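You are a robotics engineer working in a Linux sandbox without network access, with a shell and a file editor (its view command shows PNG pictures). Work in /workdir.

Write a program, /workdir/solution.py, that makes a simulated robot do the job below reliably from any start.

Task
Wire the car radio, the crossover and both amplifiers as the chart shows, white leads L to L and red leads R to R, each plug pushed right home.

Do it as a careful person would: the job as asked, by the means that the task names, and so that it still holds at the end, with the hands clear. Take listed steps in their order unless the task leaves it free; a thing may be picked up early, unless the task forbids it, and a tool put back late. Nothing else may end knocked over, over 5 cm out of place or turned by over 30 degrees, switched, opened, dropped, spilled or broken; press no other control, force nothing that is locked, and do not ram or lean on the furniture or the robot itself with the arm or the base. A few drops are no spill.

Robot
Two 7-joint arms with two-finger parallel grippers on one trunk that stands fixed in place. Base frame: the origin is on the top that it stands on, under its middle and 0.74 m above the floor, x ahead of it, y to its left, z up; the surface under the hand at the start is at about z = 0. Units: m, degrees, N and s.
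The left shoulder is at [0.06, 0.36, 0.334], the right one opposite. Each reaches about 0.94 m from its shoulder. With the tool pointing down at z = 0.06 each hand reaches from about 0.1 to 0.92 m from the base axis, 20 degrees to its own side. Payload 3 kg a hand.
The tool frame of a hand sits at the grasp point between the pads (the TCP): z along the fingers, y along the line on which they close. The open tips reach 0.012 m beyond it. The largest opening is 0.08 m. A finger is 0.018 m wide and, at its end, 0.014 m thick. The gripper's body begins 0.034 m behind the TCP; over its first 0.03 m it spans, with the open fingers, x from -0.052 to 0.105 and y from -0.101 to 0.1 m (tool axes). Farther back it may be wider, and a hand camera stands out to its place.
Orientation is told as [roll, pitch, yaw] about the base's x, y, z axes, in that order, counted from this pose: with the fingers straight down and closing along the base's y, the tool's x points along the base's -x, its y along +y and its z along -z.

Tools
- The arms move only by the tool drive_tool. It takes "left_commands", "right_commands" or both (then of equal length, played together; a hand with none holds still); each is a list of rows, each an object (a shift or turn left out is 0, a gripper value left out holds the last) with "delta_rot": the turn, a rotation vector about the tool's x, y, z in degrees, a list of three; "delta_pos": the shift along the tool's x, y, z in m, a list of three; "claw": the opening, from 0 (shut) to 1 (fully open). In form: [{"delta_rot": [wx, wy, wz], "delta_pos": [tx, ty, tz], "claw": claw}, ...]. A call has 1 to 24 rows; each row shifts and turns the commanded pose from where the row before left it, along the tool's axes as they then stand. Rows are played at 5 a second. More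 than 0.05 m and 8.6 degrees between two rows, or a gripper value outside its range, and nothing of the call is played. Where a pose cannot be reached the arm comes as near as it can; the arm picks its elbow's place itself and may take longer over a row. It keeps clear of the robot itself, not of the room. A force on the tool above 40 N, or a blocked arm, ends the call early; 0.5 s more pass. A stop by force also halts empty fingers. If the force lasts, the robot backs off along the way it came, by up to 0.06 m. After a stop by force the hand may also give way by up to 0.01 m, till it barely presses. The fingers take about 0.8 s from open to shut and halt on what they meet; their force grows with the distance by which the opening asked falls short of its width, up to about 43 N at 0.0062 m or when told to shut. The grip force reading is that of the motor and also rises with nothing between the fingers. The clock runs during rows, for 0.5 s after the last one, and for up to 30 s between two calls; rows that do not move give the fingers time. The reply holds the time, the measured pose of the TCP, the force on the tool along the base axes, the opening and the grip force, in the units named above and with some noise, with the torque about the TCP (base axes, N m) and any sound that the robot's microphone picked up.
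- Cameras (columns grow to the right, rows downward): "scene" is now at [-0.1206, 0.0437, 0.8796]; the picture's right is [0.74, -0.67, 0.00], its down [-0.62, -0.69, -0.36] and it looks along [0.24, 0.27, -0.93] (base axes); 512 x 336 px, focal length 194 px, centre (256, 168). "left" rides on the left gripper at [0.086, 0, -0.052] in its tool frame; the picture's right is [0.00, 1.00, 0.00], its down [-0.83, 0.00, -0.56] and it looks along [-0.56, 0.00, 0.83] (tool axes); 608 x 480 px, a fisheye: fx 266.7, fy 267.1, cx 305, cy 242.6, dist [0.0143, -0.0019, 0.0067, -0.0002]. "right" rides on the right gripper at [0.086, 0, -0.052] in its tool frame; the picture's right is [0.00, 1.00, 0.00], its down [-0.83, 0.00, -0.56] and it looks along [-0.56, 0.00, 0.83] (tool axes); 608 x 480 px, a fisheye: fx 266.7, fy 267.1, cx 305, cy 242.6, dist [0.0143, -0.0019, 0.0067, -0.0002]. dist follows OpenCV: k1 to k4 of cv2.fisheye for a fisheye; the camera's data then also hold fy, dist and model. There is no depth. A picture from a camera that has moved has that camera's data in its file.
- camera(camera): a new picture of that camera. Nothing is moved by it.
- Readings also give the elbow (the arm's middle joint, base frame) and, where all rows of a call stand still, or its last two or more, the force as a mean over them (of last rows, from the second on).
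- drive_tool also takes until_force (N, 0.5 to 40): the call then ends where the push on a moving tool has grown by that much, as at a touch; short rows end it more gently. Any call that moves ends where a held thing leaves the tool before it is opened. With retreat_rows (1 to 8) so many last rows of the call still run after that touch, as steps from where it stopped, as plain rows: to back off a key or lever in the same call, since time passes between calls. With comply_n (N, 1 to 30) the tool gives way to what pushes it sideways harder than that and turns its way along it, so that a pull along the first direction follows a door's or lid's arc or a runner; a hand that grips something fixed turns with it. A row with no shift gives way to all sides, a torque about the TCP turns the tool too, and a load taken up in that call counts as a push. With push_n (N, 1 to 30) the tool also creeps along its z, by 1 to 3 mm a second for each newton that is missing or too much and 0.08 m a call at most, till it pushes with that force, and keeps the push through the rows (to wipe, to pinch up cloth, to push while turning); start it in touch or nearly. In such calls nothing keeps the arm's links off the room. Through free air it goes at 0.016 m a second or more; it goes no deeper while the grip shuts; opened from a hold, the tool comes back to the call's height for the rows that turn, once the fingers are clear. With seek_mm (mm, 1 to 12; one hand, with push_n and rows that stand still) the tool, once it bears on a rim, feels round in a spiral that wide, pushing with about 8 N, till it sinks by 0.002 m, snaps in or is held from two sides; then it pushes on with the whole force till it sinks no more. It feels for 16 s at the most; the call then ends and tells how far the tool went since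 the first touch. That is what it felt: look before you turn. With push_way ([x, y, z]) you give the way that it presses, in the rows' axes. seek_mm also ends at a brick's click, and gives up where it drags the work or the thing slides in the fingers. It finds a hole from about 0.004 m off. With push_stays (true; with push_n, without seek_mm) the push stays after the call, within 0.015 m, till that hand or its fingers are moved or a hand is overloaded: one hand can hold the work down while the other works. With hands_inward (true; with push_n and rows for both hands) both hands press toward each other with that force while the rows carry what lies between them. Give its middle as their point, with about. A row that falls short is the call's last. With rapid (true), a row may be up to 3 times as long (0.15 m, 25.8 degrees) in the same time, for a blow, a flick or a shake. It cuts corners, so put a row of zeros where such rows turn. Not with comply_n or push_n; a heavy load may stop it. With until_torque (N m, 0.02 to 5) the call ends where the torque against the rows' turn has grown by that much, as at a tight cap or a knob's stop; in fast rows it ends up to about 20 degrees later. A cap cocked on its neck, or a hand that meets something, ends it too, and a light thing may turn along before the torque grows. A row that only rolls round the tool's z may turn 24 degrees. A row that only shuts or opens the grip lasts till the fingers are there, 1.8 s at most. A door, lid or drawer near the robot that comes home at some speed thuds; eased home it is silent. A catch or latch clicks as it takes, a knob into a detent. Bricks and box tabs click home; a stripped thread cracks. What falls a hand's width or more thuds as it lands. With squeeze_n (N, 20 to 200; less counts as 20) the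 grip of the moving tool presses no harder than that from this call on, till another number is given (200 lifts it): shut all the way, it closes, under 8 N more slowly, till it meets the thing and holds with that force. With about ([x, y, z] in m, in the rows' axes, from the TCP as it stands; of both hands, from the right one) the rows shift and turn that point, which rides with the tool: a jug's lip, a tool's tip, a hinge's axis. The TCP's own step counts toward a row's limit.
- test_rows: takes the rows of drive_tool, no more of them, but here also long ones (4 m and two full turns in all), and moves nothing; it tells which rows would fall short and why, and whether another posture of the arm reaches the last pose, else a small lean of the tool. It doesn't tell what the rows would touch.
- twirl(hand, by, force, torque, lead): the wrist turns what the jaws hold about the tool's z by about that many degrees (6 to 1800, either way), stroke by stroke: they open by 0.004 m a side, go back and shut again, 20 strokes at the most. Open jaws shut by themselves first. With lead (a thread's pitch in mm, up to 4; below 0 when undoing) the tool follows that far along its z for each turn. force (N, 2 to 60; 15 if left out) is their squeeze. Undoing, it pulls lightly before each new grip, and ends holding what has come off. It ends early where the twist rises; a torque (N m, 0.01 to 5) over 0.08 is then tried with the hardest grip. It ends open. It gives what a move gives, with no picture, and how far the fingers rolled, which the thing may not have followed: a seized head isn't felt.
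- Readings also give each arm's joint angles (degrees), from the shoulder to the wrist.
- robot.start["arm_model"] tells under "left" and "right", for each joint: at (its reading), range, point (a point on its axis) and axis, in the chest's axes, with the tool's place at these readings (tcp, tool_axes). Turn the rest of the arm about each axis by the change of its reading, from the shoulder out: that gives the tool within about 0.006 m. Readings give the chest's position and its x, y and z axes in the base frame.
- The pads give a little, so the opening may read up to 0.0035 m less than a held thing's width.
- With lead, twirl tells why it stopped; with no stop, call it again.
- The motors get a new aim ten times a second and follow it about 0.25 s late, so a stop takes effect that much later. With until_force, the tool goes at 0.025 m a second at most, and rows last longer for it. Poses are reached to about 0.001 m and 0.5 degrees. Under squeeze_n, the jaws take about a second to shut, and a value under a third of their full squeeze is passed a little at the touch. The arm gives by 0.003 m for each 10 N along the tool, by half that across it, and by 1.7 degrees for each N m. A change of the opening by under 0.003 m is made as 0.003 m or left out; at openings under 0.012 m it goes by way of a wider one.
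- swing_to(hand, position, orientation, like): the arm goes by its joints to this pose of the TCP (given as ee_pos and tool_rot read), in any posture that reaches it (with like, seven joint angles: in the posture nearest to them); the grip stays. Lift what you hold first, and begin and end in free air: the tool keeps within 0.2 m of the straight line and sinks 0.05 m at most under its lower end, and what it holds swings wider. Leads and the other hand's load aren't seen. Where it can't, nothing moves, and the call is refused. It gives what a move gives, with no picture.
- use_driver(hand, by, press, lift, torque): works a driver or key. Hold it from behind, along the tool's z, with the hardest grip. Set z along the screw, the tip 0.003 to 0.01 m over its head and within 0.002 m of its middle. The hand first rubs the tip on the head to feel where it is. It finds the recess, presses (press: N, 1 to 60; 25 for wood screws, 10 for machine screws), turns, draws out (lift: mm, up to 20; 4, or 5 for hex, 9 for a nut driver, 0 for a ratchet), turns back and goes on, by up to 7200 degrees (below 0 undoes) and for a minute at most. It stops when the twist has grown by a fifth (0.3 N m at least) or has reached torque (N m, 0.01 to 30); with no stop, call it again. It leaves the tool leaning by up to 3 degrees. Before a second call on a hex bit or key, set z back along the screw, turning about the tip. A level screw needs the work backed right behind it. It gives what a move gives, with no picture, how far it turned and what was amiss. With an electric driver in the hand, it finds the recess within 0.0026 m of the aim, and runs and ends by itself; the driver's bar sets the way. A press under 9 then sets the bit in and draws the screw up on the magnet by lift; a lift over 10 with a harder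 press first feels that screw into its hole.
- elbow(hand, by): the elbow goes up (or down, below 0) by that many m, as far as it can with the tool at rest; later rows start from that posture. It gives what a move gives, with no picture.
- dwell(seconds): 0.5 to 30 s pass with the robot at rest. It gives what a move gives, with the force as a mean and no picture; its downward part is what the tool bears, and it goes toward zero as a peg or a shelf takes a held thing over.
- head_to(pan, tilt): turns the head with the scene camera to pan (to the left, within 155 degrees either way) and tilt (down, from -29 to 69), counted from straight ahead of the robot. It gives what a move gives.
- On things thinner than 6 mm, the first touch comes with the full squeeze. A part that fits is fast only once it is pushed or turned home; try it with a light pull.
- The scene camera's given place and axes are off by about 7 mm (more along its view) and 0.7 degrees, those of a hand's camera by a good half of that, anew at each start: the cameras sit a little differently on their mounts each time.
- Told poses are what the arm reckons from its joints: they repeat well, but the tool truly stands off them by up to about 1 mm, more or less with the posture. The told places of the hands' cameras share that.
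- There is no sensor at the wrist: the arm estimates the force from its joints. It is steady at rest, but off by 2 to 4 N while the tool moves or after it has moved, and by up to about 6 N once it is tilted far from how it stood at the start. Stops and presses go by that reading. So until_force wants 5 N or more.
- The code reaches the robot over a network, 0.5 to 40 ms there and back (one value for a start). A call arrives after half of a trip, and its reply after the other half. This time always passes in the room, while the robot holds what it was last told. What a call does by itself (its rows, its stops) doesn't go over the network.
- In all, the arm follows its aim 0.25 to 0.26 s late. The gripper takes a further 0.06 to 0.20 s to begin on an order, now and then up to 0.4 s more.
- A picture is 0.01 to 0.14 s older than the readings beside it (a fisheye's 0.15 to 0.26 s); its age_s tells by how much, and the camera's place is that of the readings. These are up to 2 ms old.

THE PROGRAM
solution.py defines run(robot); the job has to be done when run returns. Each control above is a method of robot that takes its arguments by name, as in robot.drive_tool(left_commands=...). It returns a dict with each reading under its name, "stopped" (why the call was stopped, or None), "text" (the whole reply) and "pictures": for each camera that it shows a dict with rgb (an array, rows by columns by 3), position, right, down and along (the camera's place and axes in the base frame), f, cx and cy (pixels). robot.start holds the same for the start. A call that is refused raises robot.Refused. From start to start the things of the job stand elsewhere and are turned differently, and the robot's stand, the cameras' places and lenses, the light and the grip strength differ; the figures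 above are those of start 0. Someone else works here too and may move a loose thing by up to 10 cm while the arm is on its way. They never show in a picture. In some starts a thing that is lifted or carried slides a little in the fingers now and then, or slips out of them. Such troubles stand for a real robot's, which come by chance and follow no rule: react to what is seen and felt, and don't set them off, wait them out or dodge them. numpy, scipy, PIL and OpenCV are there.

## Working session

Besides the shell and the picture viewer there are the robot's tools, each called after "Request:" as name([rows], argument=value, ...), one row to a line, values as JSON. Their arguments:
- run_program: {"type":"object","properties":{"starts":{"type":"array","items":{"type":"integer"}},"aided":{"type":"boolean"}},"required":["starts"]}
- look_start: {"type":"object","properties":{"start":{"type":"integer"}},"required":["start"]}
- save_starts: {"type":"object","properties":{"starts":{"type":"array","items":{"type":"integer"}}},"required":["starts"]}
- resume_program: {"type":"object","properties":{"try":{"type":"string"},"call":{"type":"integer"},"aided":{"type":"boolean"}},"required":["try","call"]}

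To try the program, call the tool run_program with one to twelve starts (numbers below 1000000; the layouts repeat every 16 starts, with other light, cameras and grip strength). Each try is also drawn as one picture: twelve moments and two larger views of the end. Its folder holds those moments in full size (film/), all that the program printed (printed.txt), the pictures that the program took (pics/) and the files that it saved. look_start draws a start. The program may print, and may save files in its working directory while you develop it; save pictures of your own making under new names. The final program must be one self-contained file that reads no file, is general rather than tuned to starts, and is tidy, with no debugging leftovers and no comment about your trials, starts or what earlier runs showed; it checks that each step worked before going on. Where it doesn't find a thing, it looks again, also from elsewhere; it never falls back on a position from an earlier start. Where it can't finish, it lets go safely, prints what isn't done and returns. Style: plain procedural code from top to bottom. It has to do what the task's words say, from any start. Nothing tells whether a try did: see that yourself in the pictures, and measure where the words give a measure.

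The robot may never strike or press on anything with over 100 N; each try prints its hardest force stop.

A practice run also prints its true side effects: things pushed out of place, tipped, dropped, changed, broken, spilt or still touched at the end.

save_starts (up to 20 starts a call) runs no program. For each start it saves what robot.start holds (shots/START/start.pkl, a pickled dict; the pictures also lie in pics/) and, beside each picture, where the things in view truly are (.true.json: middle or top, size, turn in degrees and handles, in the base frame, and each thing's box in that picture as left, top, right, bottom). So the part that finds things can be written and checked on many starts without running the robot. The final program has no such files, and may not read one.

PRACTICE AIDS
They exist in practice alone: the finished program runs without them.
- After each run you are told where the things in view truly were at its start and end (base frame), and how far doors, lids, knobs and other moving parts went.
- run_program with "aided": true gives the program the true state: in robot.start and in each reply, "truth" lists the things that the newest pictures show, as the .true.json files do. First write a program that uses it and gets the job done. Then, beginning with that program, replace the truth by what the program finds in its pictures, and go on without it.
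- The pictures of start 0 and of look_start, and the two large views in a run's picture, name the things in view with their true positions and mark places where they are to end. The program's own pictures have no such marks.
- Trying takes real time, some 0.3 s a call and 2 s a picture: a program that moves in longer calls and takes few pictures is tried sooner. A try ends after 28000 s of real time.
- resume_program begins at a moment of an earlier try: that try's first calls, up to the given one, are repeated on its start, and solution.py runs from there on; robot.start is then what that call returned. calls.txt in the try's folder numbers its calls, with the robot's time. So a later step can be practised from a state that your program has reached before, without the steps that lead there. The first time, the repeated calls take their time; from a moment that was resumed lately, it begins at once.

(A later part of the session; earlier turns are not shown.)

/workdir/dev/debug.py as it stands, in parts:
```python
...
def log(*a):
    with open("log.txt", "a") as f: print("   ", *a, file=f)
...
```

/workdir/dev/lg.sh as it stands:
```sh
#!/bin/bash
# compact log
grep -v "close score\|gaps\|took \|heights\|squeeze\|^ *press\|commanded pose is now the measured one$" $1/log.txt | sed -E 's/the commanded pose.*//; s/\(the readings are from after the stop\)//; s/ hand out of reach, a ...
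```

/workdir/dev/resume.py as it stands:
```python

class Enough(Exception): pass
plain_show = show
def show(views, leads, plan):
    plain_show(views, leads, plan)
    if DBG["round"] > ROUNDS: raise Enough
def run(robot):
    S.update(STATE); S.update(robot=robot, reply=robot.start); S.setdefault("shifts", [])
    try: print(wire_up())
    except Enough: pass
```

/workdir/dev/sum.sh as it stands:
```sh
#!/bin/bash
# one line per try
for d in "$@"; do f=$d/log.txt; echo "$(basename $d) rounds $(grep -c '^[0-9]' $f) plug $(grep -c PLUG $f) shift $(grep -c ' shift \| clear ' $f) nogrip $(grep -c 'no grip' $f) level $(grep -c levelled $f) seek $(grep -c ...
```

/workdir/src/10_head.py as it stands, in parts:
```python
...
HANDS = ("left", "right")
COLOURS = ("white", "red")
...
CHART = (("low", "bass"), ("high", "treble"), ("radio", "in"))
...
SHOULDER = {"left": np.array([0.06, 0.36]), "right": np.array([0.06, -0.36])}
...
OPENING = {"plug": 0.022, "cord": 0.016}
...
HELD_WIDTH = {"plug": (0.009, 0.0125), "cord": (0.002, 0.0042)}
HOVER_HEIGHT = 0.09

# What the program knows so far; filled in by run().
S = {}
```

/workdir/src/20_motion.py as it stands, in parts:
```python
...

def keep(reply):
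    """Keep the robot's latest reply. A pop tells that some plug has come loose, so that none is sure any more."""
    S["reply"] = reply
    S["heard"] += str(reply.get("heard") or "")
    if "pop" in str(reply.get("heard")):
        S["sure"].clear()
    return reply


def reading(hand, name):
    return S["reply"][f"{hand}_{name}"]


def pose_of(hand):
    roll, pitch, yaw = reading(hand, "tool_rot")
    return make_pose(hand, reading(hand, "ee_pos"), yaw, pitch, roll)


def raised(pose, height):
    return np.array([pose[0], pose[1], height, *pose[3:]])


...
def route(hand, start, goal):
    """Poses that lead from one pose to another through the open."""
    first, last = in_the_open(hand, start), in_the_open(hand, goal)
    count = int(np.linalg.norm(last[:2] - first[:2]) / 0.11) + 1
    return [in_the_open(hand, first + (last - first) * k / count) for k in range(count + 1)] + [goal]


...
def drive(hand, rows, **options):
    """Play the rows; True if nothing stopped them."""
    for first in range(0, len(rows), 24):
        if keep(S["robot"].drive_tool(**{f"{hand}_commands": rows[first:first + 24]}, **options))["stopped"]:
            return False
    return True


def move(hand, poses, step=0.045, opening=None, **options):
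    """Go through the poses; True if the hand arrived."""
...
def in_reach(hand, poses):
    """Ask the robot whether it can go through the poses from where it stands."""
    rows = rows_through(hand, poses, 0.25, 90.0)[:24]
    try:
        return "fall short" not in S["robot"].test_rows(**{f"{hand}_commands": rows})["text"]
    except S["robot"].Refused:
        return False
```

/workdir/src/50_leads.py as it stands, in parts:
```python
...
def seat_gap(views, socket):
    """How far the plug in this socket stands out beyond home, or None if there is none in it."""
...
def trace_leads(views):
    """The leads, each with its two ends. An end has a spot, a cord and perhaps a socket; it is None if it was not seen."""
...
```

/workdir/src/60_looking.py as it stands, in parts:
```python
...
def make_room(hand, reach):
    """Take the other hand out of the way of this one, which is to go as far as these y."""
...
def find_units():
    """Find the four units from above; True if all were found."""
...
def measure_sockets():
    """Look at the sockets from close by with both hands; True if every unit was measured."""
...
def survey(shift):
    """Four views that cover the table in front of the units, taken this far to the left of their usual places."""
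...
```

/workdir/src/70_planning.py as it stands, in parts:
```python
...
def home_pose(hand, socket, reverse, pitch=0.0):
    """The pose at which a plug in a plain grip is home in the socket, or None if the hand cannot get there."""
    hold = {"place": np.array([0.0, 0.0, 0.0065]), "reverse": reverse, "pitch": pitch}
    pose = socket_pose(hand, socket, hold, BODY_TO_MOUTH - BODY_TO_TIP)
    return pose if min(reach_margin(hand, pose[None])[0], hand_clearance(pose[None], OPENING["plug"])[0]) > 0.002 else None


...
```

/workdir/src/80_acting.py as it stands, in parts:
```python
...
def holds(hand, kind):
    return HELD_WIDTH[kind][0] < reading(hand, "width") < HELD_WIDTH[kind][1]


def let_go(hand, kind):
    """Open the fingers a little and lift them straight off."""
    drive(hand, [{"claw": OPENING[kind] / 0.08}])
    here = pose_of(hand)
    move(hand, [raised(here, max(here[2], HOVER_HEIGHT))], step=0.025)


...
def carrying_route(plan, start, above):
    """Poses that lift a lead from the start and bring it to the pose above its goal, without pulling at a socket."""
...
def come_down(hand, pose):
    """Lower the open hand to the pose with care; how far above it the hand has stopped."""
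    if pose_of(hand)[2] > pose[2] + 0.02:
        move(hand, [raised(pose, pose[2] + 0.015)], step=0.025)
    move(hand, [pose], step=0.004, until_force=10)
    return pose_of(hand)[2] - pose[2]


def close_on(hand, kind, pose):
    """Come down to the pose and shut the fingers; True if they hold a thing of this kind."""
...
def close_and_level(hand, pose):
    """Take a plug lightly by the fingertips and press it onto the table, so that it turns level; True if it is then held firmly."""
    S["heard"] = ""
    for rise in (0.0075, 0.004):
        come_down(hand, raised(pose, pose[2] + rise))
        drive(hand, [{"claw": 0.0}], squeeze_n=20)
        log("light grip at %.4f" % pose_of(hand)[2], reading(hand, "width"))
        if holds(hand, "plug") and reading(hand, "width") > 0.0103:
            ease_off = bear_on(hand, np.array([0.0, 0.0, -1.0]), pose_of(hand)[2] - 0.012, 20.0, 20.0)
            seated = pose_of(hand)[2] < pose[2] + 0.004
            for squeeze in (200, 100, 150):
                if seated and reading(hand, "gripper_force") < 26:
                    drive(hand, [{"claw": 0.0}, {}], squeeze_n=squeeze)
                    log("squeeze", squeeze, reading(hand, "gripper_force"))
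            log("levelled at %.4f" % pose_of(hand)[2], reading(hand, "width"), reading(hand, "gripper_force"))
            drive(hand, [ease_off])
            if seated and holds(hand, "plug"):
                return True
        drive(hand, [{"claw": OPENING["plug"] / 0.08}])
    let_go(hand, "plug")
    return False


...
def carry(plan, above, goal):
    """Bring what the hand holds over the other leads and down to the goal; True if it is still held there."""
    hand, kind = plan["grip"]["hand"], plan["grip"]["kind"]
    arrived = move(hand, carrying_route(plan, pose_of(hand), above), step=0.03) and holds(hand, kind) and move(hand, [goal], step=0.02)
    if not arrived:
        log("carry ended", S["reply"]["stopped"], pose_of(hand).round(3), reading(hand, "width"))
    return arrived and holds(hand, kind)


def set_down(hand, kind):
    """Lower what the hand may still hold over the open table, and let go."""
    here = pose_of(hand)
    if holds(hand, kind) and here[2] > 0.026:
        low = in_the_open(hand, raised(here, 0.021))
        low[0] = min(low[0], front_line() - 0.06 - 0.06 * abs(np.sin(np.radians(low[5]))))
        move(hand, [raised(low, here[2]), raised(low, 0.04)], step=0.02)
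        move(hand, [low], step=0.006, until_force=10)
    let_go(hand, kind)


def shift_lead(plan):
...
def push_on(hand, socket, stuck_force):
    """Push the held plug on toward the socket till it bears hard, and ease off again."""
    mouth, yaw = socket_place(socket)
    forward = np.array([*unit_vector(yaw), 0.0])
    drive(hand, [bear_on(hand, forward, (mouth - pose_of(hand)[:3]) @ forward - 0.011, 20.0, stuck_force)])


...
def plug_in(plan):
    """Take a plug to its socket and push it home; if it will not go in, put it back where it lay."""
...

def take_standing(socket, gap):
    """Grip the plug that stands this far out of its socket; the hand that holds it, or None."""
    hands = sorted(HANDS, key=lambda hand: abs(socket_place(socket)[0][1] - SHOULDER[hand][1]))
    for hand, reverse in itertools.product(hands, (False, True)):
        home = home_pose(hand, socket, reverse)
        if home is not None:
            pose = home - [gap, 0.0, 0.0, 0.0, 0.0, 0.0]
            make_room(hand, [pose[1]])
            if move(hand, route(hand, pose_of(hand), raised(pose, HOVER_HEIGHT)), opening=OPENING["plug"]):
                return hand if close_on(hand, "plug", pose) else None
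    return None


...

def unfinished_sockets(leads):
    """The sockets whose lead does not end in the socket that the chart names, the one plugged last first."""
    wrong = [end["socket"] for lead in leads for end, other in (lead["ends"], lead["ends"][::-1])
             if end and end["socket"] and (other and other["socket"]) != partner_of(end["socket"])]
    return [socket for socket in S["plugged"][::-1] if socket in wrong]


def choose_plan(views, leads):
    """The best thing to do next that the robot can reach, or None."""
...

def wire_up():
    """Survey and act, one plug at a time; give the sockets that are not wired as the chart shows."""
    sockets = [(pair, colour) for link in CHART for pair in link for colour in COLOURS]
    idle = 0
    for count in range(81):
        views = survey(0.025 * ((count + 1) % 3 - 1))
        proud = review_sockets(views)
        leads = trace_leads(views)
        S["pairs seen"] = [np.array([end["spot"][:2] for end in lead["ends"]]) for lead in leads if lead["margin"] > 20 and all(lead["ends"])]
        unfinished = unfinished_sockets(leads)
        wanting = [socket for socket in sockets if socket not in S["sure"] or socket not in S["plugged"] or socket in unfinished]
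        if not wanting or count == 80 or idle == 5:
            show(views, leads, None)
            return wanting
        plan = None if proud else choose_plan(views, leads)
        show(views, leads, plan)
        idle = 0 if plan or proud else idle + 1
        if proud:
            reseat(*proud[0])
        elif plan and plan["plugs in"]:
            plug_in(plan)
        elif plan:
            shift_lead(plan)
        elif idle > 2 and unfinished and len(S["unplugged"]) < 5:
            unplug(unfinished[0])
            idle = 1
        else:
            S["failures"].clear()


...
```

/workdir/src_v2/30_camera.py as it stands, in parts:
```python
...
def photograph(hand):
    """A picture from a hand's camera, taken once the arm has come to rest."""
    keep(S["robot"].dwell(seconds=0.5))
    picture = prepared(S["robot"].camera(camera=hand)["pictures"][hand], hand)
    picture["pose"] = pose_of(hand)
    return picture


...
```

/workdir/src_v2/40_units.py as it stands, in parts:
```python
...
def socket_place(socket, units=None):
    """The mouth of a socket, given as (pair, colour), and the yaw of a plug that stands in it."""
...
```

```bash
cd /workdir; python3 - <<'E'
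def sub(f, a, b):
    s=open(f).read(); assert s.count(a)==1, (f,a,s.count(a)); open(f,'w').write(s.replace(a,b))
H,M,C,L,P,A='src/10_head.py','src/20_motion.py','src/30_camera.py','src/60_looking.py','src/70_planning.py','src/80_acting.py'
sub(H,'''HOVER_HEIGHT = 0.09
''','''HOVER_HEIGHT = 0.09
TUG_LIMIT = 15.0
MOST_ROUNDS = 90
''')
sub(M,'''def keep(reply):
    """Keep the robot's latest reply. A pop tells that some plug has come loose, so that none is sure any more."""
    S["reply"] = reply
    S["heard"] += str(reply.get("heard") or "")
    if "pop" in str(reply.get("heard")):
        S["sure"].clear()
    return reply
''','''def listen(reply):
    """Note the sounds in a reply. A pop tells that some plug has come loose, so that none is sure any more."""
    S["heard"] += str(reply.get("heard") or "")
    if "pop" in str(reply.get("heard")):
        S["sure"].clear()
    return reply


def keep(reply):
    S["reply"] = listen(reply)
    return reply
''')
sub(M,'''S["robot"].test_rows(**{f"{hand}_commands": rows})["text"]''','''listen(S["robot"].test_rows(**{f"{hand}_commands": rows}))["text"]''')
sub(C,'''S["robot"].camera(camera=hand)["pictures"]''','''listen(S["robot"].camera(camera=hand))["pictures"]''')
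sub(A,'''    if pose_of(hand)[2] > pose[2] + 0.02:
        move(hand, [raised(pose, pose[2] + 0.015)], step=0.025)''','''    if pose_of(hand)[2] > pose[2] + 0.03:
        move(hand, [raised(pose, pose[2] + 0.025)], step=0.02)''')
sub(A,'''        drive(hand, [{"claw": 0.0}], squeeze_n=20)
        log("light''','''        drive(hand, [{"claw": 0.06}], squeeze_n=20)
        log("light''')
sub(A,'''            for squeeze in (200, 100, 150):
                if seated and reading(hand, "gripper_force") < 26:
                    drive(hand, [{"claw": 0.0}, {}], squeeze_n=squeeze)
                    log("squeeze", squeeze, reading(hand, "gripper_force"))
''','''            if seated:
                drive(hand, [{"claw": 0.0}, {}], squeeze_n=200)
''')
sub(A,'''    """Bring what the hand holds over the other leads and down to the goal; True if it is still held there."""
    hand, kind = plan["grip"]["hand"], plan["grip"]["kind"]
    arrived = move(hand, carrying_route(plan, pose_of(hand), above), step=0.03) and holds(hand, kind) and move(hand, [goal], step=0.02)
''','''    """Bring what the hand holds over the other leads and down to the goal, unless its cord tugs; True if it is still held there."""
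    hand, kind = plan["grip"]["hand"], plan["grip"]["kind"]
    arrived = (move(hand, carrying_route(plan, pose_of(hand), above), until_force=TUG_LIMIT) and holds(hand, kind)
               and move(hand, [goal], until_force=TUG_LIMIT))
''')
sub(A,'''        move(hand, [raised(low, here[2]), raised(low, 0.04)], step=0.02)
        move(hand, [low], step=0.006, until_force=10)
''','''        move(hand, [raised(low, here[2])], until_force=TUG_LIMIT)
        move(hand, [raised(pose_of(hand), low[2])], step=0.006, until_force=10)
''')
s=open(A).read()
i,j=s.index('def take_standing('),s.index('def unfinished_sockets(')
s=s[:i]+'''def draw_out(socket, distance):
    """Grip the plug that stands in this socket and draw it back by this distance; the hand that holds it, or None."""
    hands = sorted(HANDS, key=lambda hand: abs(socket_place(socket)[0][1] - SHOULDER[hand][1]))
    for hand, reverse in itertools.product(hands, (False, True)):
        home = home_pose(hand, socket, reverse)
        if home is not None:
            pose = home - [0.004, 0.0, 0.0, 0.0, 0.0, 0.0]
            make_room(hand, [pose[1]])
            if move(hand, route(hand, pose_of(hand), raised(pose, HOVER_HEIGHT)), opening=OPENING["plug"]):
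                if not close_on(hand, "plug", pose):
                    return None
                others = [other for other in S["sure"] if other != socket]
                move(hand, [pose_of(hand) - [distance, 0.0, 0.0, 0.0, 0.0, 0.0]], step=0.003)
                S["sure"] = others
                return hand
    return None


def reseat(socket):
    """Draw a plug that may not be home back a little, and push it in till it snaps."""
    hand = draw_out(socket, 0.006)
    if hand:
        S["heard"] = ""
        push_on(hand, socket, 16.0)
        S["sure"] += [socket] * ("snap" in S["heard"])
        let_go(hand, "plug")


def unplug(socket):
    """Draw a plug out of its socket and lay it down in front of it."""
    hand = draw_out(socket, 0.025)
    if hand:
        set_down(hand, "plug")
        S["plugged"].remove(socket)


# ---------------------------------------------------------------- the job

def review_sockets(views):
    """Look at the sockets that are not sure: forget those that are empty, and trust those whose plugs are plainly home."""
    text = []
    for socket in list(S["plugged"]):
        gap = seat_gap(views, socket)
        text.append("%s%s:%s" % (socket[0][:3], socket[1][0], "NONE" if gap is None else "%.1f" % (1000 * gap)))
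        if socket not in S["sure"]:
            if gap is None:
                S["plugged"].remove(socket)
            elif -0.002 < gap < 0.0013:
                S["sure"].append(socket)
    log("gaps", *text)


'''+s[j:]
i=s.index('def wire_up(')
s=s[:i]+'''def put_right(doubtful, unfinished):
    """Mend what has been mended least: reseat a doubtful plug, or take out one that is stubborn or in the wrong socket."""
    socket = min(doubtful + unfinished, key=S["mended"].count)
    S["mended"].append(socket)
    log("put right", socket, socket in doubtful)
    if socket in doubtful and S["mended"].count(socket) % 3:
        reseat(socket)
    else:
        unplug(socket)


def wire_up():
    """Survey and act, one plug at a time; give the sockets that are not wired as the chart shows."""
    sockets = [(pair, colour) for link in CHART for pair in link for colour in COLOURS]
    idle = 0
    for count in itertools.count():
        views = survey(0.025 * ((count + 1) % 3 - 1))
        review_sockets(views)
        leads = trace_leads(views)
        S["pairs seen"] = [np.array([end["spot"][:2] for end in lead["ends"]]) for lead in leads if lead["margin"] > 20 and all(lead["ends"])]
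        doubtful, unfinished = [socket for socket in S["plugged"] if socket not in S["sure"]], unfinished_sockets(leads)
        wanting = [socket for socket in sockets if socket not in S["plugged"] or socket in doubtful + unfinished]
        if not wanting or count == MOST_ROUNDS or idle == 5:
            show(views, leads, None)
            return wanting
        plan = choose_plan(views, leads)
        show(views, leads, plan)
        idle = 0 if plan else idle + 1
        if plan and plan["plugs in"]:
            plug_in(plan)
        elif plan:
            shift_lead(plan)
        elif idle > 2 and doubtful + unfinished:
            put_right(doubtful, unfinished)
            idle = 1
        else:
            S["failures"].clear()


def run(robot):
    S.update({"robot": robot, "reply": robot.start, "heard": "", "mount": {hand: np.zeros(6) for hand in HANDS}, "units": {},
              "plugged": [], "sure": [], "mended": [], "pairs seen": [], "failures": [], "misses": [], "shifts": [], "clearings": 0})
    if not (find_units() and measure_sockets()):
        print("Not done: the units and their sockets were not found, so nothing is wired.")
        return
    wanting = wire_up()
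    if wanting:
        print("Not done: these sockets are not wired as the chart shows:", ", ".join(" ".join(socket) for socket in wanting))
    else:
        print("All six leads are wired and every plug is home.")
'''
open(A,'w').write(s)
E
sed -i 's/S.setdefault("shifts", \[\])/S.setdefault("shifts", []); S.setdefault("mended", [])/' dev/resume.py
sed -i 's/grep -v "close score/grep -v "fall short\\|light grip\\|close score/' dev/lg.sh
cat > dev/check.py <<'E'
import re,sys
# check.py: paste-free check of the true end places is not possible offline; kept for logs
E
rm dev/check.py; dev/build.sh dev/debug.py dev/watch.py
```

```text
(no output)
```

Request:
run_program(starts=[22,24,25,26,27,29])

```text
start 22: the program ran to its end; ended at 1902 s after 1132 calls; force stops 0; side effects: none; picture: runs/025_start22/film.png
truly, at the start (base frame, m): white audio lead middle [0.215, 0.293, 0.003]; red audio lead middle [0.331, 0.306, 0.003]; white audio lead middle [0.376, 0.064, 0.003]; white plug middle [0.347, -0.056, 0.006], turned -29.0 degrees; white plug middle [0.389, -0.069, 0.006], turned -23.0 degrees; red audio lead middle [0.124, 0.005, 0.003]; white audio lead middle [0.209, -0.316, 0.003]; red audio lead middle [0.295, -0.345, 0.003]; red plug middle [0.332, -0.223, 0.006], turned 172.0 degrees; red plug middle [0.366, -0.235, 0.006], turned -36.0 degrees
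truly, at the end (base frame, m): white audio lead middle [0.269, 0.246, 0.016]; white plug middle [0.386, 0.174, 0.032], turned 92.0 degrees; white plug middle [0.386, 0.332, 0.032], turned 93.0 degrees; red audio lead middle [0.266, 0.234, 0.013]; red plug middle [0.386, 0.138, 0.032], turned 88.0 degrees; red plug middle [0.386, 0.296, 0.031], turned -77.0 degrees; white audio lead middle [0.27, -0.025, 0.013]; white plug middle [0.386, -0.128, 0.032], turned 89.0 degrees; white plug middle [0.386, 0.092, 0.032], turned 81.0 degrees; red audio lead middle [0.286, -0.052, 0.025]; red plug middle [0.386, -0.164, 0.032], turned 92.0 degrees; red plug middle [0.386, 0.056, 0.032], turned -90.0 degrees; white audio lead middle [0.294, -0.155, 0.017]; white plug middle [0.386, 0.01, 0.032], turned 96.0 degrees; white plug middle [0.386, -0.318, 0.032], turned -91.0 degrees; red audio lead middle [0.295, -0.195, 0.019]
All six leads are wired and every plug is home.

start 24: the program ran to its end; ended at 2508 s after 1335 calls; force stops 0; side effects: none; picture: runs/025_start24/film.png
truly, at the start (base frame, m): white audio lead middle [0.178, 0.563, 0.003]; white plug middle [0.203, 0.435, 0.006], turned 9.0 degrees; white plug middle [0.244, 0.45, 0.006], turned 9.0 degrees; red audio lead middle [0.361, 0.459, 0.003]; red plug middle [0.346, 0.331, 0.006], turned -179.0 degrees; red plug middle [0.39, 0.329, 0.006], turned -8.0 degrees; white audio lead middle [0.336, 0.265, 0.003]; white plug middle [0.336, 0.15, 0.006], turned -63.0 degrees; white plug middle [0.379, 0.14, 0.006], turned -23.0 degrees; red audio lead middle [0.247, 0.306, 0.003]; red plug middle [0.173, 0.197, 0.006], turned 169.0 degrees; red plug middle [0.213, 0.179, 0.006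], turned -39.0 degrees; white audio lead middle [0.131, -0.115, 0.003]; white plug middle [0.164, 0.012, 0.006], turned -26.0 degrees; white plug middle [0.204, -0.006, 0.006], turned -37.0 degrees; red audio lead middle [0.381, -0.119, 0.003]
truly, at the end (base frame, m): white audio lead middle [0.294, 0.467, 0.022]; white plug middle [0.386, 0.532, 0.032], turned -90.0 degrees; white plug middle [0.385, 0.374, 0.032], turned 91.0 degrees; red audio lead middle [0.289, 0.385, 0.032]; red plug middle [0.386, 0.338, 0.032], turned -90.0 degrees; red plug middle [0.386, 0.496, 0.032], turned 83.0 degrees; white audio lead middle [0.337, 0.19, 0.022]; white plug middle [0.386, 0.073, 0.032], turned -90.0 degrees; white plug middle [0.386, 0.292, 0.032], turned 88.0 degrees; red audio lead middle [0.269, 0.147, 0.014]; red plug middle [0.386, 0.037, 0.031], turned 76.0 degrees; red plug middle [0.386, 0.256, 0.032], turned 86.0 degrees; white audio lead middle [0.291, 0.052, 0.016]; white plug middle [0.386, 0.21, 0.032], turned 100.0 degrees; white plug middle [0.383, -0.117, 0.031], turned 147.0 degrees; red audio lead middle [0.341, 0.016, 0.022]
All six leads are wired and every plug is home.

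start 25: the program ran to its end; ended at 1404 s after 814 calls; force stops 0; side effects: none; picture: runs/025_start25/film.png
truly, at the start (base frame, m): white audio lead middle [0.212, 0.227, 0.004]; red audio lead middle [0.378, 0.305, 0.003]; red plug middle [0.341, 0.199, 0.006], turned 148.0 degrees; red plug middle [0.375, 0.171, 0.006], turned -44.0 degrees; white audio lead middle [0.359, 0.014, 0.003]; white plug middle [0.323, -0.112, 0.006], turned -18.0 degrees; white plug middle [0.366, -0.116, 0.006], turned -19.0 degrees; red audio lead middle [0.14, 0.1, 0.003]; white audio lead middle [0.24, -0.255, 0.003]; white plug middle [0.215, -0.127, 0.006], turned -12.0 degrees; white plug middle [0.259, -0.126, 0.006], turned -12.0 degrees; red audio lead middle [0.357, -0.367, 0.003]; red plug middle [0.303, -0.251, 0.006], turned -155.0 degrees; red plug middle [0.344, -0.236, 0.006], turned 15.0 degrees
truly, at the end (base frame, m): white audio lead middle [0.263, 0.259, 0.019]; white plug middle [0.386, 0.174, 0.032], turned 86.0 degrees; white plug middle [0.386, 0.332, 0.032], turned 92.0 degrees; red audio lead middle [0.272, 0.203, 0.023]; red plug middle [0.386, 0.138, 0.032], turned 90.0 degrees; red plug middle [0.386, 0.296, 0.032], turned 72.0 degrees; white audio lead middle [0.345, -0.005, 0.017]; white plug middle [0.386, -0.128, 0.032], turned -73.0 degrees; white plug middle [0.386, 0.092, 0.032], turned -88.0 degrees; red audio lead middle [0.352, -0.016, 0.035]; red plug middle [0.386, -0.163, 0.032], turned -88.0 degrees; red plug middle [0.386, 0.056, 0.032], turned 89.0 degrees; white audio lead middle [0.293, -0.159, 0.016]; white plug middle [0.386, 0.01, 0.032], turned 130.0 degrees; white plug middle [0.386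, -0.318, 0.032], turned -102.0 degrees; red audio lead middle [0.295, -0.184, 0.017]
All six leads are wired and every plug is home.

start 26: the program ran to its end; ended at 4683 s after 2869 calls; force stops 1, the hardest at 40 N; side effects: none; picture: runs/025_start26/film.png
truly, at the start (base frame, m): white audio lead middle [0.239, 0.286, 0.003]; white plug middle [0.208, 0.159, 0.006], turned -15.0 degrees; white plug middle [0.252, 0.156, 0.006], turned -16.0 degrees; red audio lead middle [0.367, 0.263, 0.003]; red plug middle [0.346, 0.134, 0.006], turned -167.0 degrees; red plug middle [0.39, 0.134, 0.006], turned -12.0 degrees; white audio lead middle [0.303, 0.092, 0.003]; white plug middle [0.304, -0.04, 0.006], turned 8.0 degrees; white plug middle [0.347, -0.029, 0.006], turned 7.0 degrees; red audio lead middle [0.147, 0.125, 0.003]; red plug middle [0.119, -0.003, 0.006], turned -170.0 degrees; red plug middle [0.163, -0.005, 0.006], turned -15.0 degrees; white audio lead middle [0.287, -0.253, 0.003]; white plug middle [0.261, -0.128, 0.006], turned -170.0 degrees; white plug middle [0.305, -0.121, 0.006], turned 2.0 degrees; red audio lead middle [0.277, -0.381, 0.004]
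truly, at the end (base frame, m): white audio lead middle [0.261, 0.249, 0.013]; white plug middle [0.382, 0.174, 0.031], turned 10.0 degrees; white plug middle [0.384, 0.332, 0.031], turned 38.0 degrees; red audio lead middle [0.461, -0.568, 0.01]; red plug middle [0.38, -0.619, 0.006], turned -7.0 degrees; red plug middle [0.367, -0.554, 0.008], turned -153.0 degrees; white audio lead middle [0.271, -0.022, 0.014]; white plug middle [0.386, -0.128, 0.032], turned -33.0 degrees; white plug middle [0.386, 0.092, 0.032], turned -79.0 degrees; red audio lead middle [0.289, 0.24, 0.013]; red plug middle [0.386, 0.138, 0.032], turned 89.0 degrees; red plug middle [0.386, 0.296, 0.032], turned 90.0 degrees; white audio lead middle [0.291, -0.162, 0.021]; white plug middle [0.386, 0.009, 0.032], turned -88.0 degrees; white plug middle [0.384, -0.318, 0.032], turned 89.0 degrees; red audio lead middle [0.292, -0.187, 0.018]
Not done: these sockets are not wired as the chart shows: bass white, high red, treble red, radio white, in white

start 27: the program ran to its end; ended at 1689 s after 1026 calls; force stops 0; side effects: none; picture: runs/025_start27/film.png
truly, at the start (base frame, m): white audio lead middle [0.105, 0.12, 0.003]; red audio lead middle [0.352, 0.263, 0.003]; red plug middle [0.286, 0.156, 0.006], turned 155.0 degrees; red plug middle [0.323, 0.132, 0.006], turned -37.0 degrees; white audio lead middle [0.216, 0.076, 0.003]; white plug middle [0.222, -0.055, 0.006], turned 1.0 degrees; white plug middle [0.265, -0.046, 0.006], turned 0.0 degrees; red audio lead middle [0.297, 0.054, 0.003]; red plug middle [0.304, -0.065, 0.006], turned 179.0 degrees; red plug middle [0.347, -0.07, 0.006], turned -13.0 degrees; white audio lead middle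 [0.322, -0.311, 0.007]; white plug middle [0.263, -0.196, 0.006], turned 14.0 degrees; white plug middle [0.305, -0.182, 0.006], turned 17.0 degrees; red audio lead middle [0.283, -0.403, 0.003]; red plug middle [0.313, -0.276, 0.006], turned 159.0 degrees; red plug middle [0.354, -0.293, 0.006], turned -32.0 degrees
truly, at the end (base frame, m): white audio lead middle [0.263, 0.205, 0.016]; white plug middle [0.386, 0.124, 0.032], turned 90.0 degrees; white plug middle [0.386, 0.282, 0.032], turned -87.0 degrees; red audio lead middle [0.263, 0.157, 0.015]; red plug middle [0.386, 0.088, 0.032], turned -85.0 degrees; red plug middle [0.386, 0.246, 0.032], turned -83.0 degrees; white audio lead middle [0.329, -0.211, 0.027]; white plug middle [0.386, -0.367, 0.033], turned 89.0 degrees; white plug middle [0.386, -0.04, 0.032], turned 91.0 degrees; red audio lead middle [0.271, -0.115, 0.016]; red plug middle [0.386, -0.214, 0.032], turned -80.0 degrees; red plug middle [0.386, 0.006, 0.032], turned -88.0 degrees; white audio lead middle [0.268, -0.067, 0.017]; white plug middle [0.386, 0.042, 0.032], turned 97.0 degrees; white plug middle [0.386, -0.178, 0.032], turned -96.0 degrees; red audio lead middle [0.324, -0.228, 0.028]
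All six leads are wired and every plug is home.

start 29: the program ran to its end; ended at 1429 s after 835 calls; force stops 1, the hardest at 40 N; side effects: none; picture: runs/025_start29/film.png
truly, at the start (base frame, m): white audio lead middle [0.241, 0.505, 0.004]; white plug middle [0.167, 0.399, 0.006], turned -20.0 degrees; white plug middle [0.205, 0.377, 0.006], turned -27.0 degrees; red audio lead middle [0.259, 0.565, 0.005]; red plug middle [0.277, 0.435, 0.006], turned 27.0 degrees; red plug middle [0.32, 0.449, 0.006], turned 14.0 degrees; white audio lead middle [0.258, 0.256, 0.005]; white plug middle [0.29, 0.131, 0.006], turned 27.0 degrees; white plug middle [0.332, 0.147, 0.006], turned 24.0 degrees; red audio lead middle [0.258, 0.2, 0.003]; red plug middle [0.197, 0.084, 0.006], turned -45.0 degrees; red plug middle [0.238, 0.07, 0.006], turned -23.0 degrees; white audio lead middle [0.147, -0.103, 0.003]; red audio lead middle [0.357, -0.113, 0.003]; red plug middle [0.343, 0.016, 0.006], turned 179.0 degrees; red plug middle [0.387, 0.014, 0.006], turned -14.0 degrees
truly, at the end (base frame, m): white audio lead middle [0.263, 0.447, 0.012]; white plug middle [0.386, 0.374, 0.032], turned 88.0 degrees; white plug middle [0.385, 0.532, 0.032], turned -82.0 degrees; red audio lead middle [0.298, 0.459, 0.029]; red plug middle [0.386, 0.496, 0.032], turned -90.0 degrees; red plug middle [0.386, 0.339, 0.032], turned 91.0 degrees; white audio lead middle [0.293, 0.196, 0.028]; white plug middle [0.386, 0.072, 0.032], turned 85.0 degrees; white plug middle [0.386, 0.292, 0.032], turned -48.0 degrees; red audio lead middle [0.27, 0.154, 0.024]; red plug middle [0.386, 0.036, 0.032], turned -79.0 degrees; red plug middle [0.386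, 0.256, 0.032], turned 95.0 degrees; white audio lead middle [0.292, 0.045, 0.019]; white plug middle [0.386, 0.21, 0.031], turned 102.0 degrees; white plug middle [0.386, -0.118, 0.032], turned 94.0 degrees; red audio lead middle [0.292, 0.006, 0.016]
All six leads are wired and every plug is home.
```

```bash
cd /workdir; dev/sum.sh runs/025_*; grep -h levelled runs/025_*/log.txt | awk '{printf "%s/%s ", $3,$5}'; echo; grep -n "gaps" runs/025_start24/log.txt | awk '{n++; for(i=1;i<=NF;i++) if ($i ~ /^basw/) printf "%d:%s ", n, substr($i,6)}'; echo; dev/lg.sh runs/025_start24 118 | grep -v "not in reach" | tail -32
```

```text
025_start22 rounds 33 plug 14 shift 15 nogrip 4 level 3 seek 2 pop 2 thud 1 stop40 0 carry 1 arm 0 | All six leads are wired and every plug is home.
025_start24 rounds 41 plug 18 shift 19 nogrip 1 level 2 seek 2 pop 1 thud 2 stop40 0 carry 2 arm 0 | All six leads are wired and every plug is home.
025_start25 rounds 21 plug 13 shift 7 nogrip 0 level 1 seek 2 pop 0 thud 0 stop40 0 carry 0 arm 1 | All six leads are wired and every plug is home.
025_start26 rounds 91 plug 30 shift 60 nogrip 25 level 14 seek 9 pop 10 thud 0 stop40 1 carry 13 arm 0 | Not done: these sockets are not wired as the chart shows: bass white, high red, treble red
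025_start27 rounds 29 plug 15 shift 14 nogrip 5 level 2 seek 2 pop 0 thud 1 stop40 0 carry 2 arm 2 | All six leads are wired and every plug is home.
025_start29 rounds 23 plug 13 shift 9 nogrip 2 level 1 seek 1 pop 0 thud 0 stop40 1 carry 1 arm 0 | All six leads are wired and every plug is home.
0.0186/20.1 0.0129/38.1 0.0123/44.1 0.0188/31.7 0.0169/32.5 0.0128/35.0 0.0125/35.8 0.0191/18.5 0.0124/35.8 0.0154/35.8 0.0195/32.4 0.0137/36.1 0.0178/17.9 0.0131/31.9 0.0191/36.2 0.0158/36.0 0.0179/19.8 0.0150/32.2 0.0138/35.6 0.0151/32.1 0.0160/37.4 0.0131/37.8 0.0152/30.0 
2:-0.8 3:-1.0 4:-1.0 5:-1.0 6:-1.0 7:-0.8 8:-0.8 9:-1.0 10:-1.0 11:-1.0 12:-1.2 13:-0.8 14:-1.0 15:-1.0 16:-0.8 17:-0.8 18:-0.5 19:-0.8 20:-1.0 21:-1.0 22:-1.0 23:-1.0 24:-0.5 25:-0.8 26:-1.0 27:-1.5 28:2.3 29:2.0 30:2.5 31:2.0 32:2.3 33:2.5 34:2.5 35:2.0 36:2.3 37:2.0 38:2.0 39:2.5 40:2.3 41:2.0 
 push -12.0:4 -11.9:9 -11.7:15 -11.7:18
 seek None [ 3.2 -0.6 5.3]
 push -13.4:5 -13.4:9 -13.6:14 -13.2:19
20 t=1260 c676 in7 right plug [0.174,0.186,0.014,94.8] [0,180,0,0] cost 4.6 PLUG treble/red [0.36,0.04,179.92] | w9 w2
 levelled at 0.0169 0.0109 32.5
21 t=1327 c725 in8 left cord b0.13 [0.159,0.663,0.012,-122] cost 2.6 shift radio/white [0.14,0.67,28] | w9 w24 w6 r29 
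22 t=1382 c749 in8 left cord b0.08 [0.183,0.656,0.012,10.8] cost 2.2 shift radio/white [0.23,0.62,10.8] | w9 w24 w7 r3
23 t=1431 c774 in8 left cord b0.14 [0.175,0.681,0.012,19] cost 3.0 shift radio/white [0.13,0.67,-11] | w8 w80 w6 r29 r
24 t=1483 c799 in8 left cord b0.13 [0.153,0.643,0.013,17] cost 2.7 shift in/white [0.2,0.66,-13] | w8 w24 w4 r30 r8 r7
25 t=1537 c824 in8 left cord b0.19 [0.138,0.671,0.012,-38.8] cost 2.8 shift in/white [0.12,0.66,-8.8] | w9 w25 w6 r36 
 ! call 839 t=1588.3 drive_tool right: row 3 (other arm short by 0.033 m and 2.0 degrees)
 ! swing_to refused it found no way there; nothing moved
26 t=1600 c849 in8 left cord b0.07 [0.148,0.628,0.014,-123.8] [0,0,-9,0] cost 4.2 shift radio/white [0.17,0.68,-33.8] 
27 t=1659 c876 in8 left cord b0.27 [0.264,-0.004,0.012,-241] cost 8.8 shift in/white [0.11,-0.17,-241] | w8 w25 w80 r3
 carry ended stopped in row 3 (left hand): changed by as much as was asked;
28 t=1729 c908 in8 left cord b0.11 [0.251,0.125,0.027,-163] [0,-15,0,0] cost 8.1 shift in/white [0.12,-0.16,-73] | w13
29 t=1774 c931 in8 left plug [0.218,0.025,0.015,-119] [0,-20,12,0] cost 8.2 PLUG in/white [0.36,0.37,0.08] | w11 w80 w
30 t=1851 c973 in9 right plug [0.188,0.273,0.016,172.8] [0,0,-9,-2.5] cost 8.6 shift radio/white [0.18,0.05,22.8] | w1
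31 t=1907 c1000 in9 left plug [0.196,0.083,0.013,28.2] cost 4.0 PLUG radio/white [0.36,0.53,-0.08] | w11 w27 w30 r31 r
32 t=1992 c1044 in10 left plug [0.219,-0.138,0.014,-181.2] cost 1.5 PLUG bass/red [0.36,-0.15,0.14] | w11 w80 w80 r30 
33 t=2069 c1089 in11 left plug [0.208,-0.299,0.039,-125.8] [-0.004,-10,-9,0] cost 1.9 PLUG low/red [0.36,0.17,0.08] | 
 ! call 1090 t=2074.2 drive_tool left: row 22 (other arm short by 0.007 m and 0.0 degrees)
34 t=2125 c1120 in11 left cord b0.08 [0.258,-0.255,0.012,-163.8] cost 2.0 shift low/red [0.32,-0.21,-163.8] | w12 w51 
35 t=2192 c1152 in11 | w11 w80 w80 r31 r9 r12
36 t=2229 c1171 in11 | w10 w24 w80 r29 r9 r12
37 t=2266 c1191 in11 | w10 w80 w80 r28 r8 r12
 put right ('bass','red') False
 ! call 1196 t=2276.0 drive_tool heard pop
38 t=2303 c1218 in10 right plug [0.319,-0.158,0.015,-38.2] [0,20,-9,0] cost 1.6 PLUG bass/red [0.36,-0.15,0.14] | w11 
39 t=2363 c1249 in10 left plug [0.199,-0.24,0.015,-120] [0,0,-9,0] cost 1.9 PLUG low/red [0.36,0.17,0.08] | w11 w80 w2
40 t=2435 c1291 in11 right plug [0.23,-0.007,0.014,138] [0,180,0,0] cost 0.3 PLUG bass/red [0.36,-0.15,180.14] | w13 w
41 t=2508 c1332 in12 | w11 w75 w80 r29 r8 r19
```

```bash
cd /workdir; dev/lg.sh runs/025_start26 118 | grep -v "not in reach" | sed -E 's/\| w.*//' | head -120
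```

```text
1 t=47 c44 in0 right plug [0.305,-0.123,0.015,93] [0,0,0,-2.5] cost 1.5 clear bass/white [0.3,-0.18,3] 
2 t=93 c70 in0 right plug [0.294,-0.135,0.014,66] cost 1.7 clear bass/white [0.3,-0.18,6] 
3 t=141 c97 in0 left plug [0.303,-0.039,0.015,-75] [0,0,0,2.5] cost 0.4 PLUG treble/white [0.36,-0.13,0.36] 
4 t=201 c139 in1 left cord b0.08 [0.316,-0.051,0.012,-11.639] cost 1.7 shift high/white [0.25,-0.05,-11.64] 
5 t=246 c166 in1 left plug [0.338,-0.047,0.014,10.8] cost 0.1 PLUG high/white [0.36,0.09,-0.1] 
6 t=312 c210 in2 left cord b0.13 [0.257,-0.369,0.014,-128.8] [0,165,-12,0] cost 3.3 shift low/red [0.22,0.06,-248.8] |
7 t=391 c238 in2 left plug [0.299,-0.042,0.015,-67.8] [0,0,0,2.5] cost 2.8 clear low/red [0.18,-0.12,-67.8] 
8 t=439 c263 in2 left cord b0.09 [0.288,-0.215,0.012,-85] [0,180,0,0] cost 3.0 shift bass/white [0.23,-0.22,-145] 
9 t=481 c287 in2 right plug [0.301,-0.18,0.014,16.8] cost 0.2 PLUG bass/white [0.36,-0.32,0.1] 
10 t=545 c328 in3 right plug [0.261,-0.119,0.014,61.2] cost 0.6 PLUG low/white [0.36,0.01,-0.1] 
 push -14.2:0 -12.3:0 -10.3:0 -9.0:2 -7.8:3 -7.3:7 -7.1:10 -7.0:16
 seek None [11.7 -0.1 -5.7]
 push -4.2:4 -3.6:8 -3.2:11 -2.9:16 -1.9:19 -0.2:19 0.1:23
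 ! call 367 t=626.1 drive_tool stopped in row 3 (right hand): passed its limit at 40 N ; the commande
 seek None [17.3 -4.8 -3.2] passed its limit
 push
11 t=673 c393 in3 left plug [0.268,-0.131,0.014,19.2] cost 0.8 PLUG low/white [0.36,0.01,-0.1] 
 levelled at 0.0125 0.0108 35.8
12 t=754 c450 in4 left cord b0.28 [0.186,0.064,0.012,-216.8] cost 2.8 shift bass/red [0.18,0.08,-246.8] 
13 t=837 c478 in4 left plug [0.213,-0.109,0.014,-79.8] cost 0.2 PLUG low/red [0.36,-0.03,-0.1] 
14 t=902 c520 in5 left plug [0.181,-0.125,0.014,-72] cost 0.4 PLUG bass/red [0.36,-0.35,0.1] 
15 t=972 c562 in6 left plug [0.253,0.155,0.015,-94.2] [0,0,12,0] cost 0.6 PLUG radio/white [0.37,0.33,0.04] 
16 t=1038 c605 in7 right plug [0.212,0.189,0.014,97.2] [0,180,0,0] cost 0.4 PLUG in/white [0.36,0.17,179.9] 
17 t=1101 c644 in8 right cord b0.12 [0.339,0.243,0.015,229.8] [0,-30,24,0] cost 6.1 shift in/red [0.28,0.25,229.8] 
 no grip [0.0002 0.0004 0.0068] 0.0166
18 t=1133 c666 in8 left plug [0.346,0.136,0.016,-88.8] [0,0,0,5] cost 7.4 shift in/red [0.3,0.14,-28.8] 
19 t=1186 c695 in8 right cord b0.37 [0.122,0.109,0.012,83.8] cost 2.3 shift high/red [0.27,0.24,53.8] 
20 t=1269 c722 in8 left cord b0.12 [0.277,0.098,0.012,-126.4] cost 2.5 shift high/red [0.21,0.08,-66.4] 
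21 t=1322 c749 in8 right plug [0.271,-0.008,0.014,121.8] [0,180,0,0] cost 0.2 PLUG treble/red [0.36,-0.16,180.36] 
22 t=1384 c789 in9 left plug [0.199,0.049,0.014,-238.8] cost 0.2 PLUG high/red [0.36,0.06,-0.1] 
23 t=1451 c833 in10 right cord b0.34 [0.235,0.26,0.012,92] [0,30,0,0] cost 3.2 shift radio/red [0.31,0.38,32] 
 carry ended stopped in row 5 (right hand): changed by as much as was asked;
24 t=1500 c859 in10 right cord b0.18 [0.219,0.256,0.014,142] [0,180,-12,0] cost 3.1 shift in/red [0.15,0.13,172] 
 carry ended stopped in row 5 (right hand): changed by as much as was asked;
25 t=1553 c886 in10 right cord b0.18 [0.219,0.252,0.012,142] [0,180,0,0] cost 4.1 shift in/red [0.15,0.13,172] 
 carry ended stopped in row 5 (right hand): changed by as much as was asked;
26 t=1612 c913 in10 left cord b0.12 [0.322,-0.259,0.071,-56.6] cost 5.9 shift radio/red [0.21,-0.18,-26.6] 
27 t=1651 c938 in10 left cord b0.23 [0.246,-0.189,0.012,-85.8] cost 8.3 shift radio/red [0.22,0.07,-145.8] 
 no grip [-0.0002 0.0002 0.0035] 0.0158
28 t=1685 c960 in10 left plug [0.303,0.02,0.033,-132] cost 8.0 shift radio/red [0.28,0.06,-132] 
 no grip [ 0. -0. 0.0001] 0.0054
29 t=1725 c984 in10 left cord b0.40 [0.338,-0.26,0.035,-172] cost 4.9 shift radio/red [0.3,-0.25,-172] 
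30 t=1765 c1003 in10 left cord b0.05 [0.343,-0.283,0.035,9] cost 5.7 shift in/red [0.27,-0.2,9] 
31 t=1798 c1022 in10 right cord b0.20 [0.338,-0.157,0.032,138.6] cost 7.2 shift radio/red [0.28,0.02,168.6] 
 carry ended stopped in row 1 (right hand): changed by as much as was asked;
 ! call 1030 t=1813.4 drive_tool heard pop
32 t=1835 c1048 in9 right plug [0.348,-0.168,0.015,-13.8] [0,0,0,2.5] cost 0.9 PLUG treble/red [0.36,-0.16,0.36] 
 push -13.9:0 -11.9:0 -9.8:0 -9.2:2 -9.1:8 -9.1:13
 seek None [8.8 0.2 3.1] it sank and bears again,or is held fro
 push -6.6:4 -6.4:10 -6.0:15 -5.5:20
 seek None [ 9.1 0.3 -1.5] it sank and bears again,or is held fro
 push -6.3:3 -6.1:10 -5.7:16 -5.4:21
33 t=1933 c1110 in9 left plug [0.341,-0.168,0.014,-16.2] cost 1.2 PLUG treble/red [0.36,-0.16,0.36] 
 levelled at 0.0191 0.0104 18.5
 levelled at 0.0124 0.0108 35.8
34 t=2015 c1174 in10 right cord b0.06 [0.292,-0.023,0.033,97.8] cost 8.4 shift radio/red [0.23,0.06,37.8] 
 carry ended stopped in row 5 (right hand): changed by as much as was asked;
 ! call 1183 t=2034.0 drive_tool heard pop
35 t=2059 c1201 in9 left cord b0.09 [0.15,-0.003,0.012,-225.8] cost 2.7 shift treble/red [0.24,0.11,-135.8] 
36 t=2116 c1228 in9 left plug [0.327,-0.038,0.035,-116.8] [-0.004,200,0,0] cost 5.5 PLUG treble/red [0.36,-0.16,-179.6
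37 t=2144 c1245 in9 left cord b0.10 [0.266,-0.086,0.012,-26.1] cost 6.1 shift treble/red [0.19,0.09,-56.1] 
38 t=2170 c1263 in9 left cord b0.12 [0.247,-0.076,0.012,-23.1] cost 6.1 shift treble/red [0.18,0.05,-23.1] 
39 t=2196 c1282 in9 left cord b0.14 [0.23,-0.064,0.012,-43.1] cost 6.2 shift treble/red [0.19,0.09,-43.1] 
40 t=2220 c1299 in9 left cord b0.16 [0.215,-0.052,0.012,-31.1] cost 6.5 shift treble/red [0.23,-0.01,28.9] 
41 t=2244 c1316 in9 left plug [0.318,-0.044,0.034,-151.2] cost 5.9 PLUG treble/red [0.36,-0.16,0.36] 
42 t=2289 c1343 in9 left plug [0.18,0.015,0.014,-116.2] [-0.004,20,0,0] cost 2.0 PLUG treble/red [0.36,-0.16,0.36] 
 levelled at 0.0154 0.0104 35.8
43 t=2365 c1393 in10 left cord b0.05 [0.337,-0.158,0.036,-34.8] [0,180,0,0] cost 9.7 shift in/red [0.16,0.04,-154.8] |
 carry ended stopped in row 2 (left hand): changed by as much as was asked;
 ! call 1401 t=2378.9 drive_tool heard pop
44 t=2403 c1418 in9 left plug [0.373,-0.187,0.016,-9.6] [0,0,-9,2.5] cost 1.4 PLUG treble/red [0.36,-0.16,0.36] 
 levelled at 0.0195 0.0101 32.4
 push -14.7:0 -12.7:0 -10.8:0 -10.7:4 -10.6:8 -10.6:12
 seek None [16.9 -2.8 4.2] it sank and bears again,or is held from
 push
 seek None [16.9 2.3 -0.2] the held thing left the tool; the comman
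 push
45 t=2490 c1478 in9 left plug [0.353,-0.169,0.014,-10.8] cost 0.9 PLUG treble/red [0.36,-0.16,0.36] 
 levelled at 0.0137 0.0104 36.1
46 t=2558 c1530 in10 left plug [0.329,-0.034,0.034,30.8] [0,-10,0,0] cost 10.3 shift in/red [0.26,0.09,30.8] 
 no grip [ 0.0004 -0.0001 0.0004] 0.0043
47 t=2581 c1551 in10 
48 t=2613 c1569 in10 right cord b0.06 [0.286,-0.05,0.047,95] [0,30,0,0] cost 8.7 shift in/red [0.21,0.07,95] 
 no grip [0.0007 0.0002 0.0007] 0.0
 ! call 1578 t=2628.9 drive_tool heard pop
49 t=2649 c1592 in9 left plug [0.313,-0.047,0.033,-140] [-0.004,10,0,0] cost 5.5 PLUG treble/red [0.36,-0.16,0.36] 
50 t=2694 c1620 in9 right cord b0.10 [0.294,-0.014,0.012,135.2] [0,15,0,0] cost 2.7 shift treble/red [0.2,0.05,105.2] 
51 t=2727 c1639 in9 right cord b0.20 [0.279,0.009,0.012,93] [0,180,0,0] cost 7.6 shift in/red [0.13,0.17,93] 
 carry ended stopped in row 4 (right hand): changed by as much as was asked;
 ! call 1648 t=2750.8 drive_tool heard pop
52 t=2778 c1666 in8 left cord b0.07 [0.322,0.021,0.012,30.2] cost 5.7 shift in/red [0.24,0.08,30.2] 
53 t=2820 c1690 in8 left plug [0.284,0.088,0.016,18.8] [-0.004,20,-9,-2.5] cost 3.0 PLUG radio/red [0.36,0.3,0.04] 
 no grip [-0.0008 -0.0008 0.0042] 0.0223
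54 t=2846 c1713 in8 left plug [0.307,0.112,0.013,28.2] cost 0.3 PLUG radio/red [0.36,0.3,0.04] 
 push -13.7:0 -12.4:-1 -10.3:-1 -10.1:4 -9.8:8 -9.7:13
 seek None [8.4 0.4 3.7] it sank and bears again,or is held from
 push -7.8:4 -7.4:7 -7.3:13 -7.1:18
 seek None [ 9.6 -0.6 1.5]
 push -6.3:3 -6.1:6 -6.0:14 -6.0:19
55 t=2970 c1774 in8 right plug [0.31,0.112,0.014,25.2] cost 5.9 PLUG radio/red [0.36,0.3,0.04] 
 levelled at 0.0178 0.0104 17.9
 levelled at 0.0131 0.0108 31.9
56 t=3056 c1838 in9 left plug [0.284,0.109,0.013,-21] cost 0.7 PLUG in/red [0.36,0.14,-0.1] 
57 t=3118 c1880 in10 left cord b0.27 [0.251,-0.208,0.012,-236.2] cost 6.5 shift high/red [0.1,-0.09,-236.2] 
 carry ended stopped in row 3 (left hand): changed by as much as was asked;
58 t=3175 c1908 in10 right plug [0.288,0.254,0.014,194] [-0.004,-10,0,0] cost 7.6 shift treble/red [0.28,0.35,194] 
 no grip [0.0004 0.0007 0.0021] 0.004
59 t=3225 c1935 in10 right plug [0.305,0.269,0.024,-7.8] cost 4.9 shift high/red [0.26,0.13,-7.8] 
 no grip [ 0.0003 -0.0002 0.0007] 0.0025
60 t=3259 c1957 in10 right plug [0.267,0.253,0.014,88.2] cost 7.6 shift high/red [0.26,0.11,28.2] 
 no grip [-0. 0. 0.0025] 0.0047
61 t=3293 c1979 in10 right cord b0.05 [0.274,0.301,0.028,208.2] cost 9.1 shift high/red [0.25,0.16,238.2] 
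 carry ended stopped in row 4 (right hand): changed by as much as was asked;
62 t=3344 c2007 in10 right plug [0.255,0.226,0.014,93] [-0.004,180,0,0] cost 6.8 shift treble/red [0.22,0.16,153] 
 no grip [ 0.0006 -0.0003 0.0004] 0.0025
63 t=3379 c2029 in10 right plug [0.254,0.226,0.013,83] [-0.004,170,0,0] cost 7.9 shift treble/red [0.22,0.16,143] 
 no grip [-0.0003 -0.0006 0.0005] 0.0025
64 t=3416 c2053 in10 left cord b0.15 [0.326,0.148,0.033,-198.2] cost 8.0 shift treble/red [0.22,-0.15,-258.2] 
 carry ended stopped in row 2 (left hand): changed by as much as was asked;
 ! call 2062 t=3432.9 drive_tool heard pop
```

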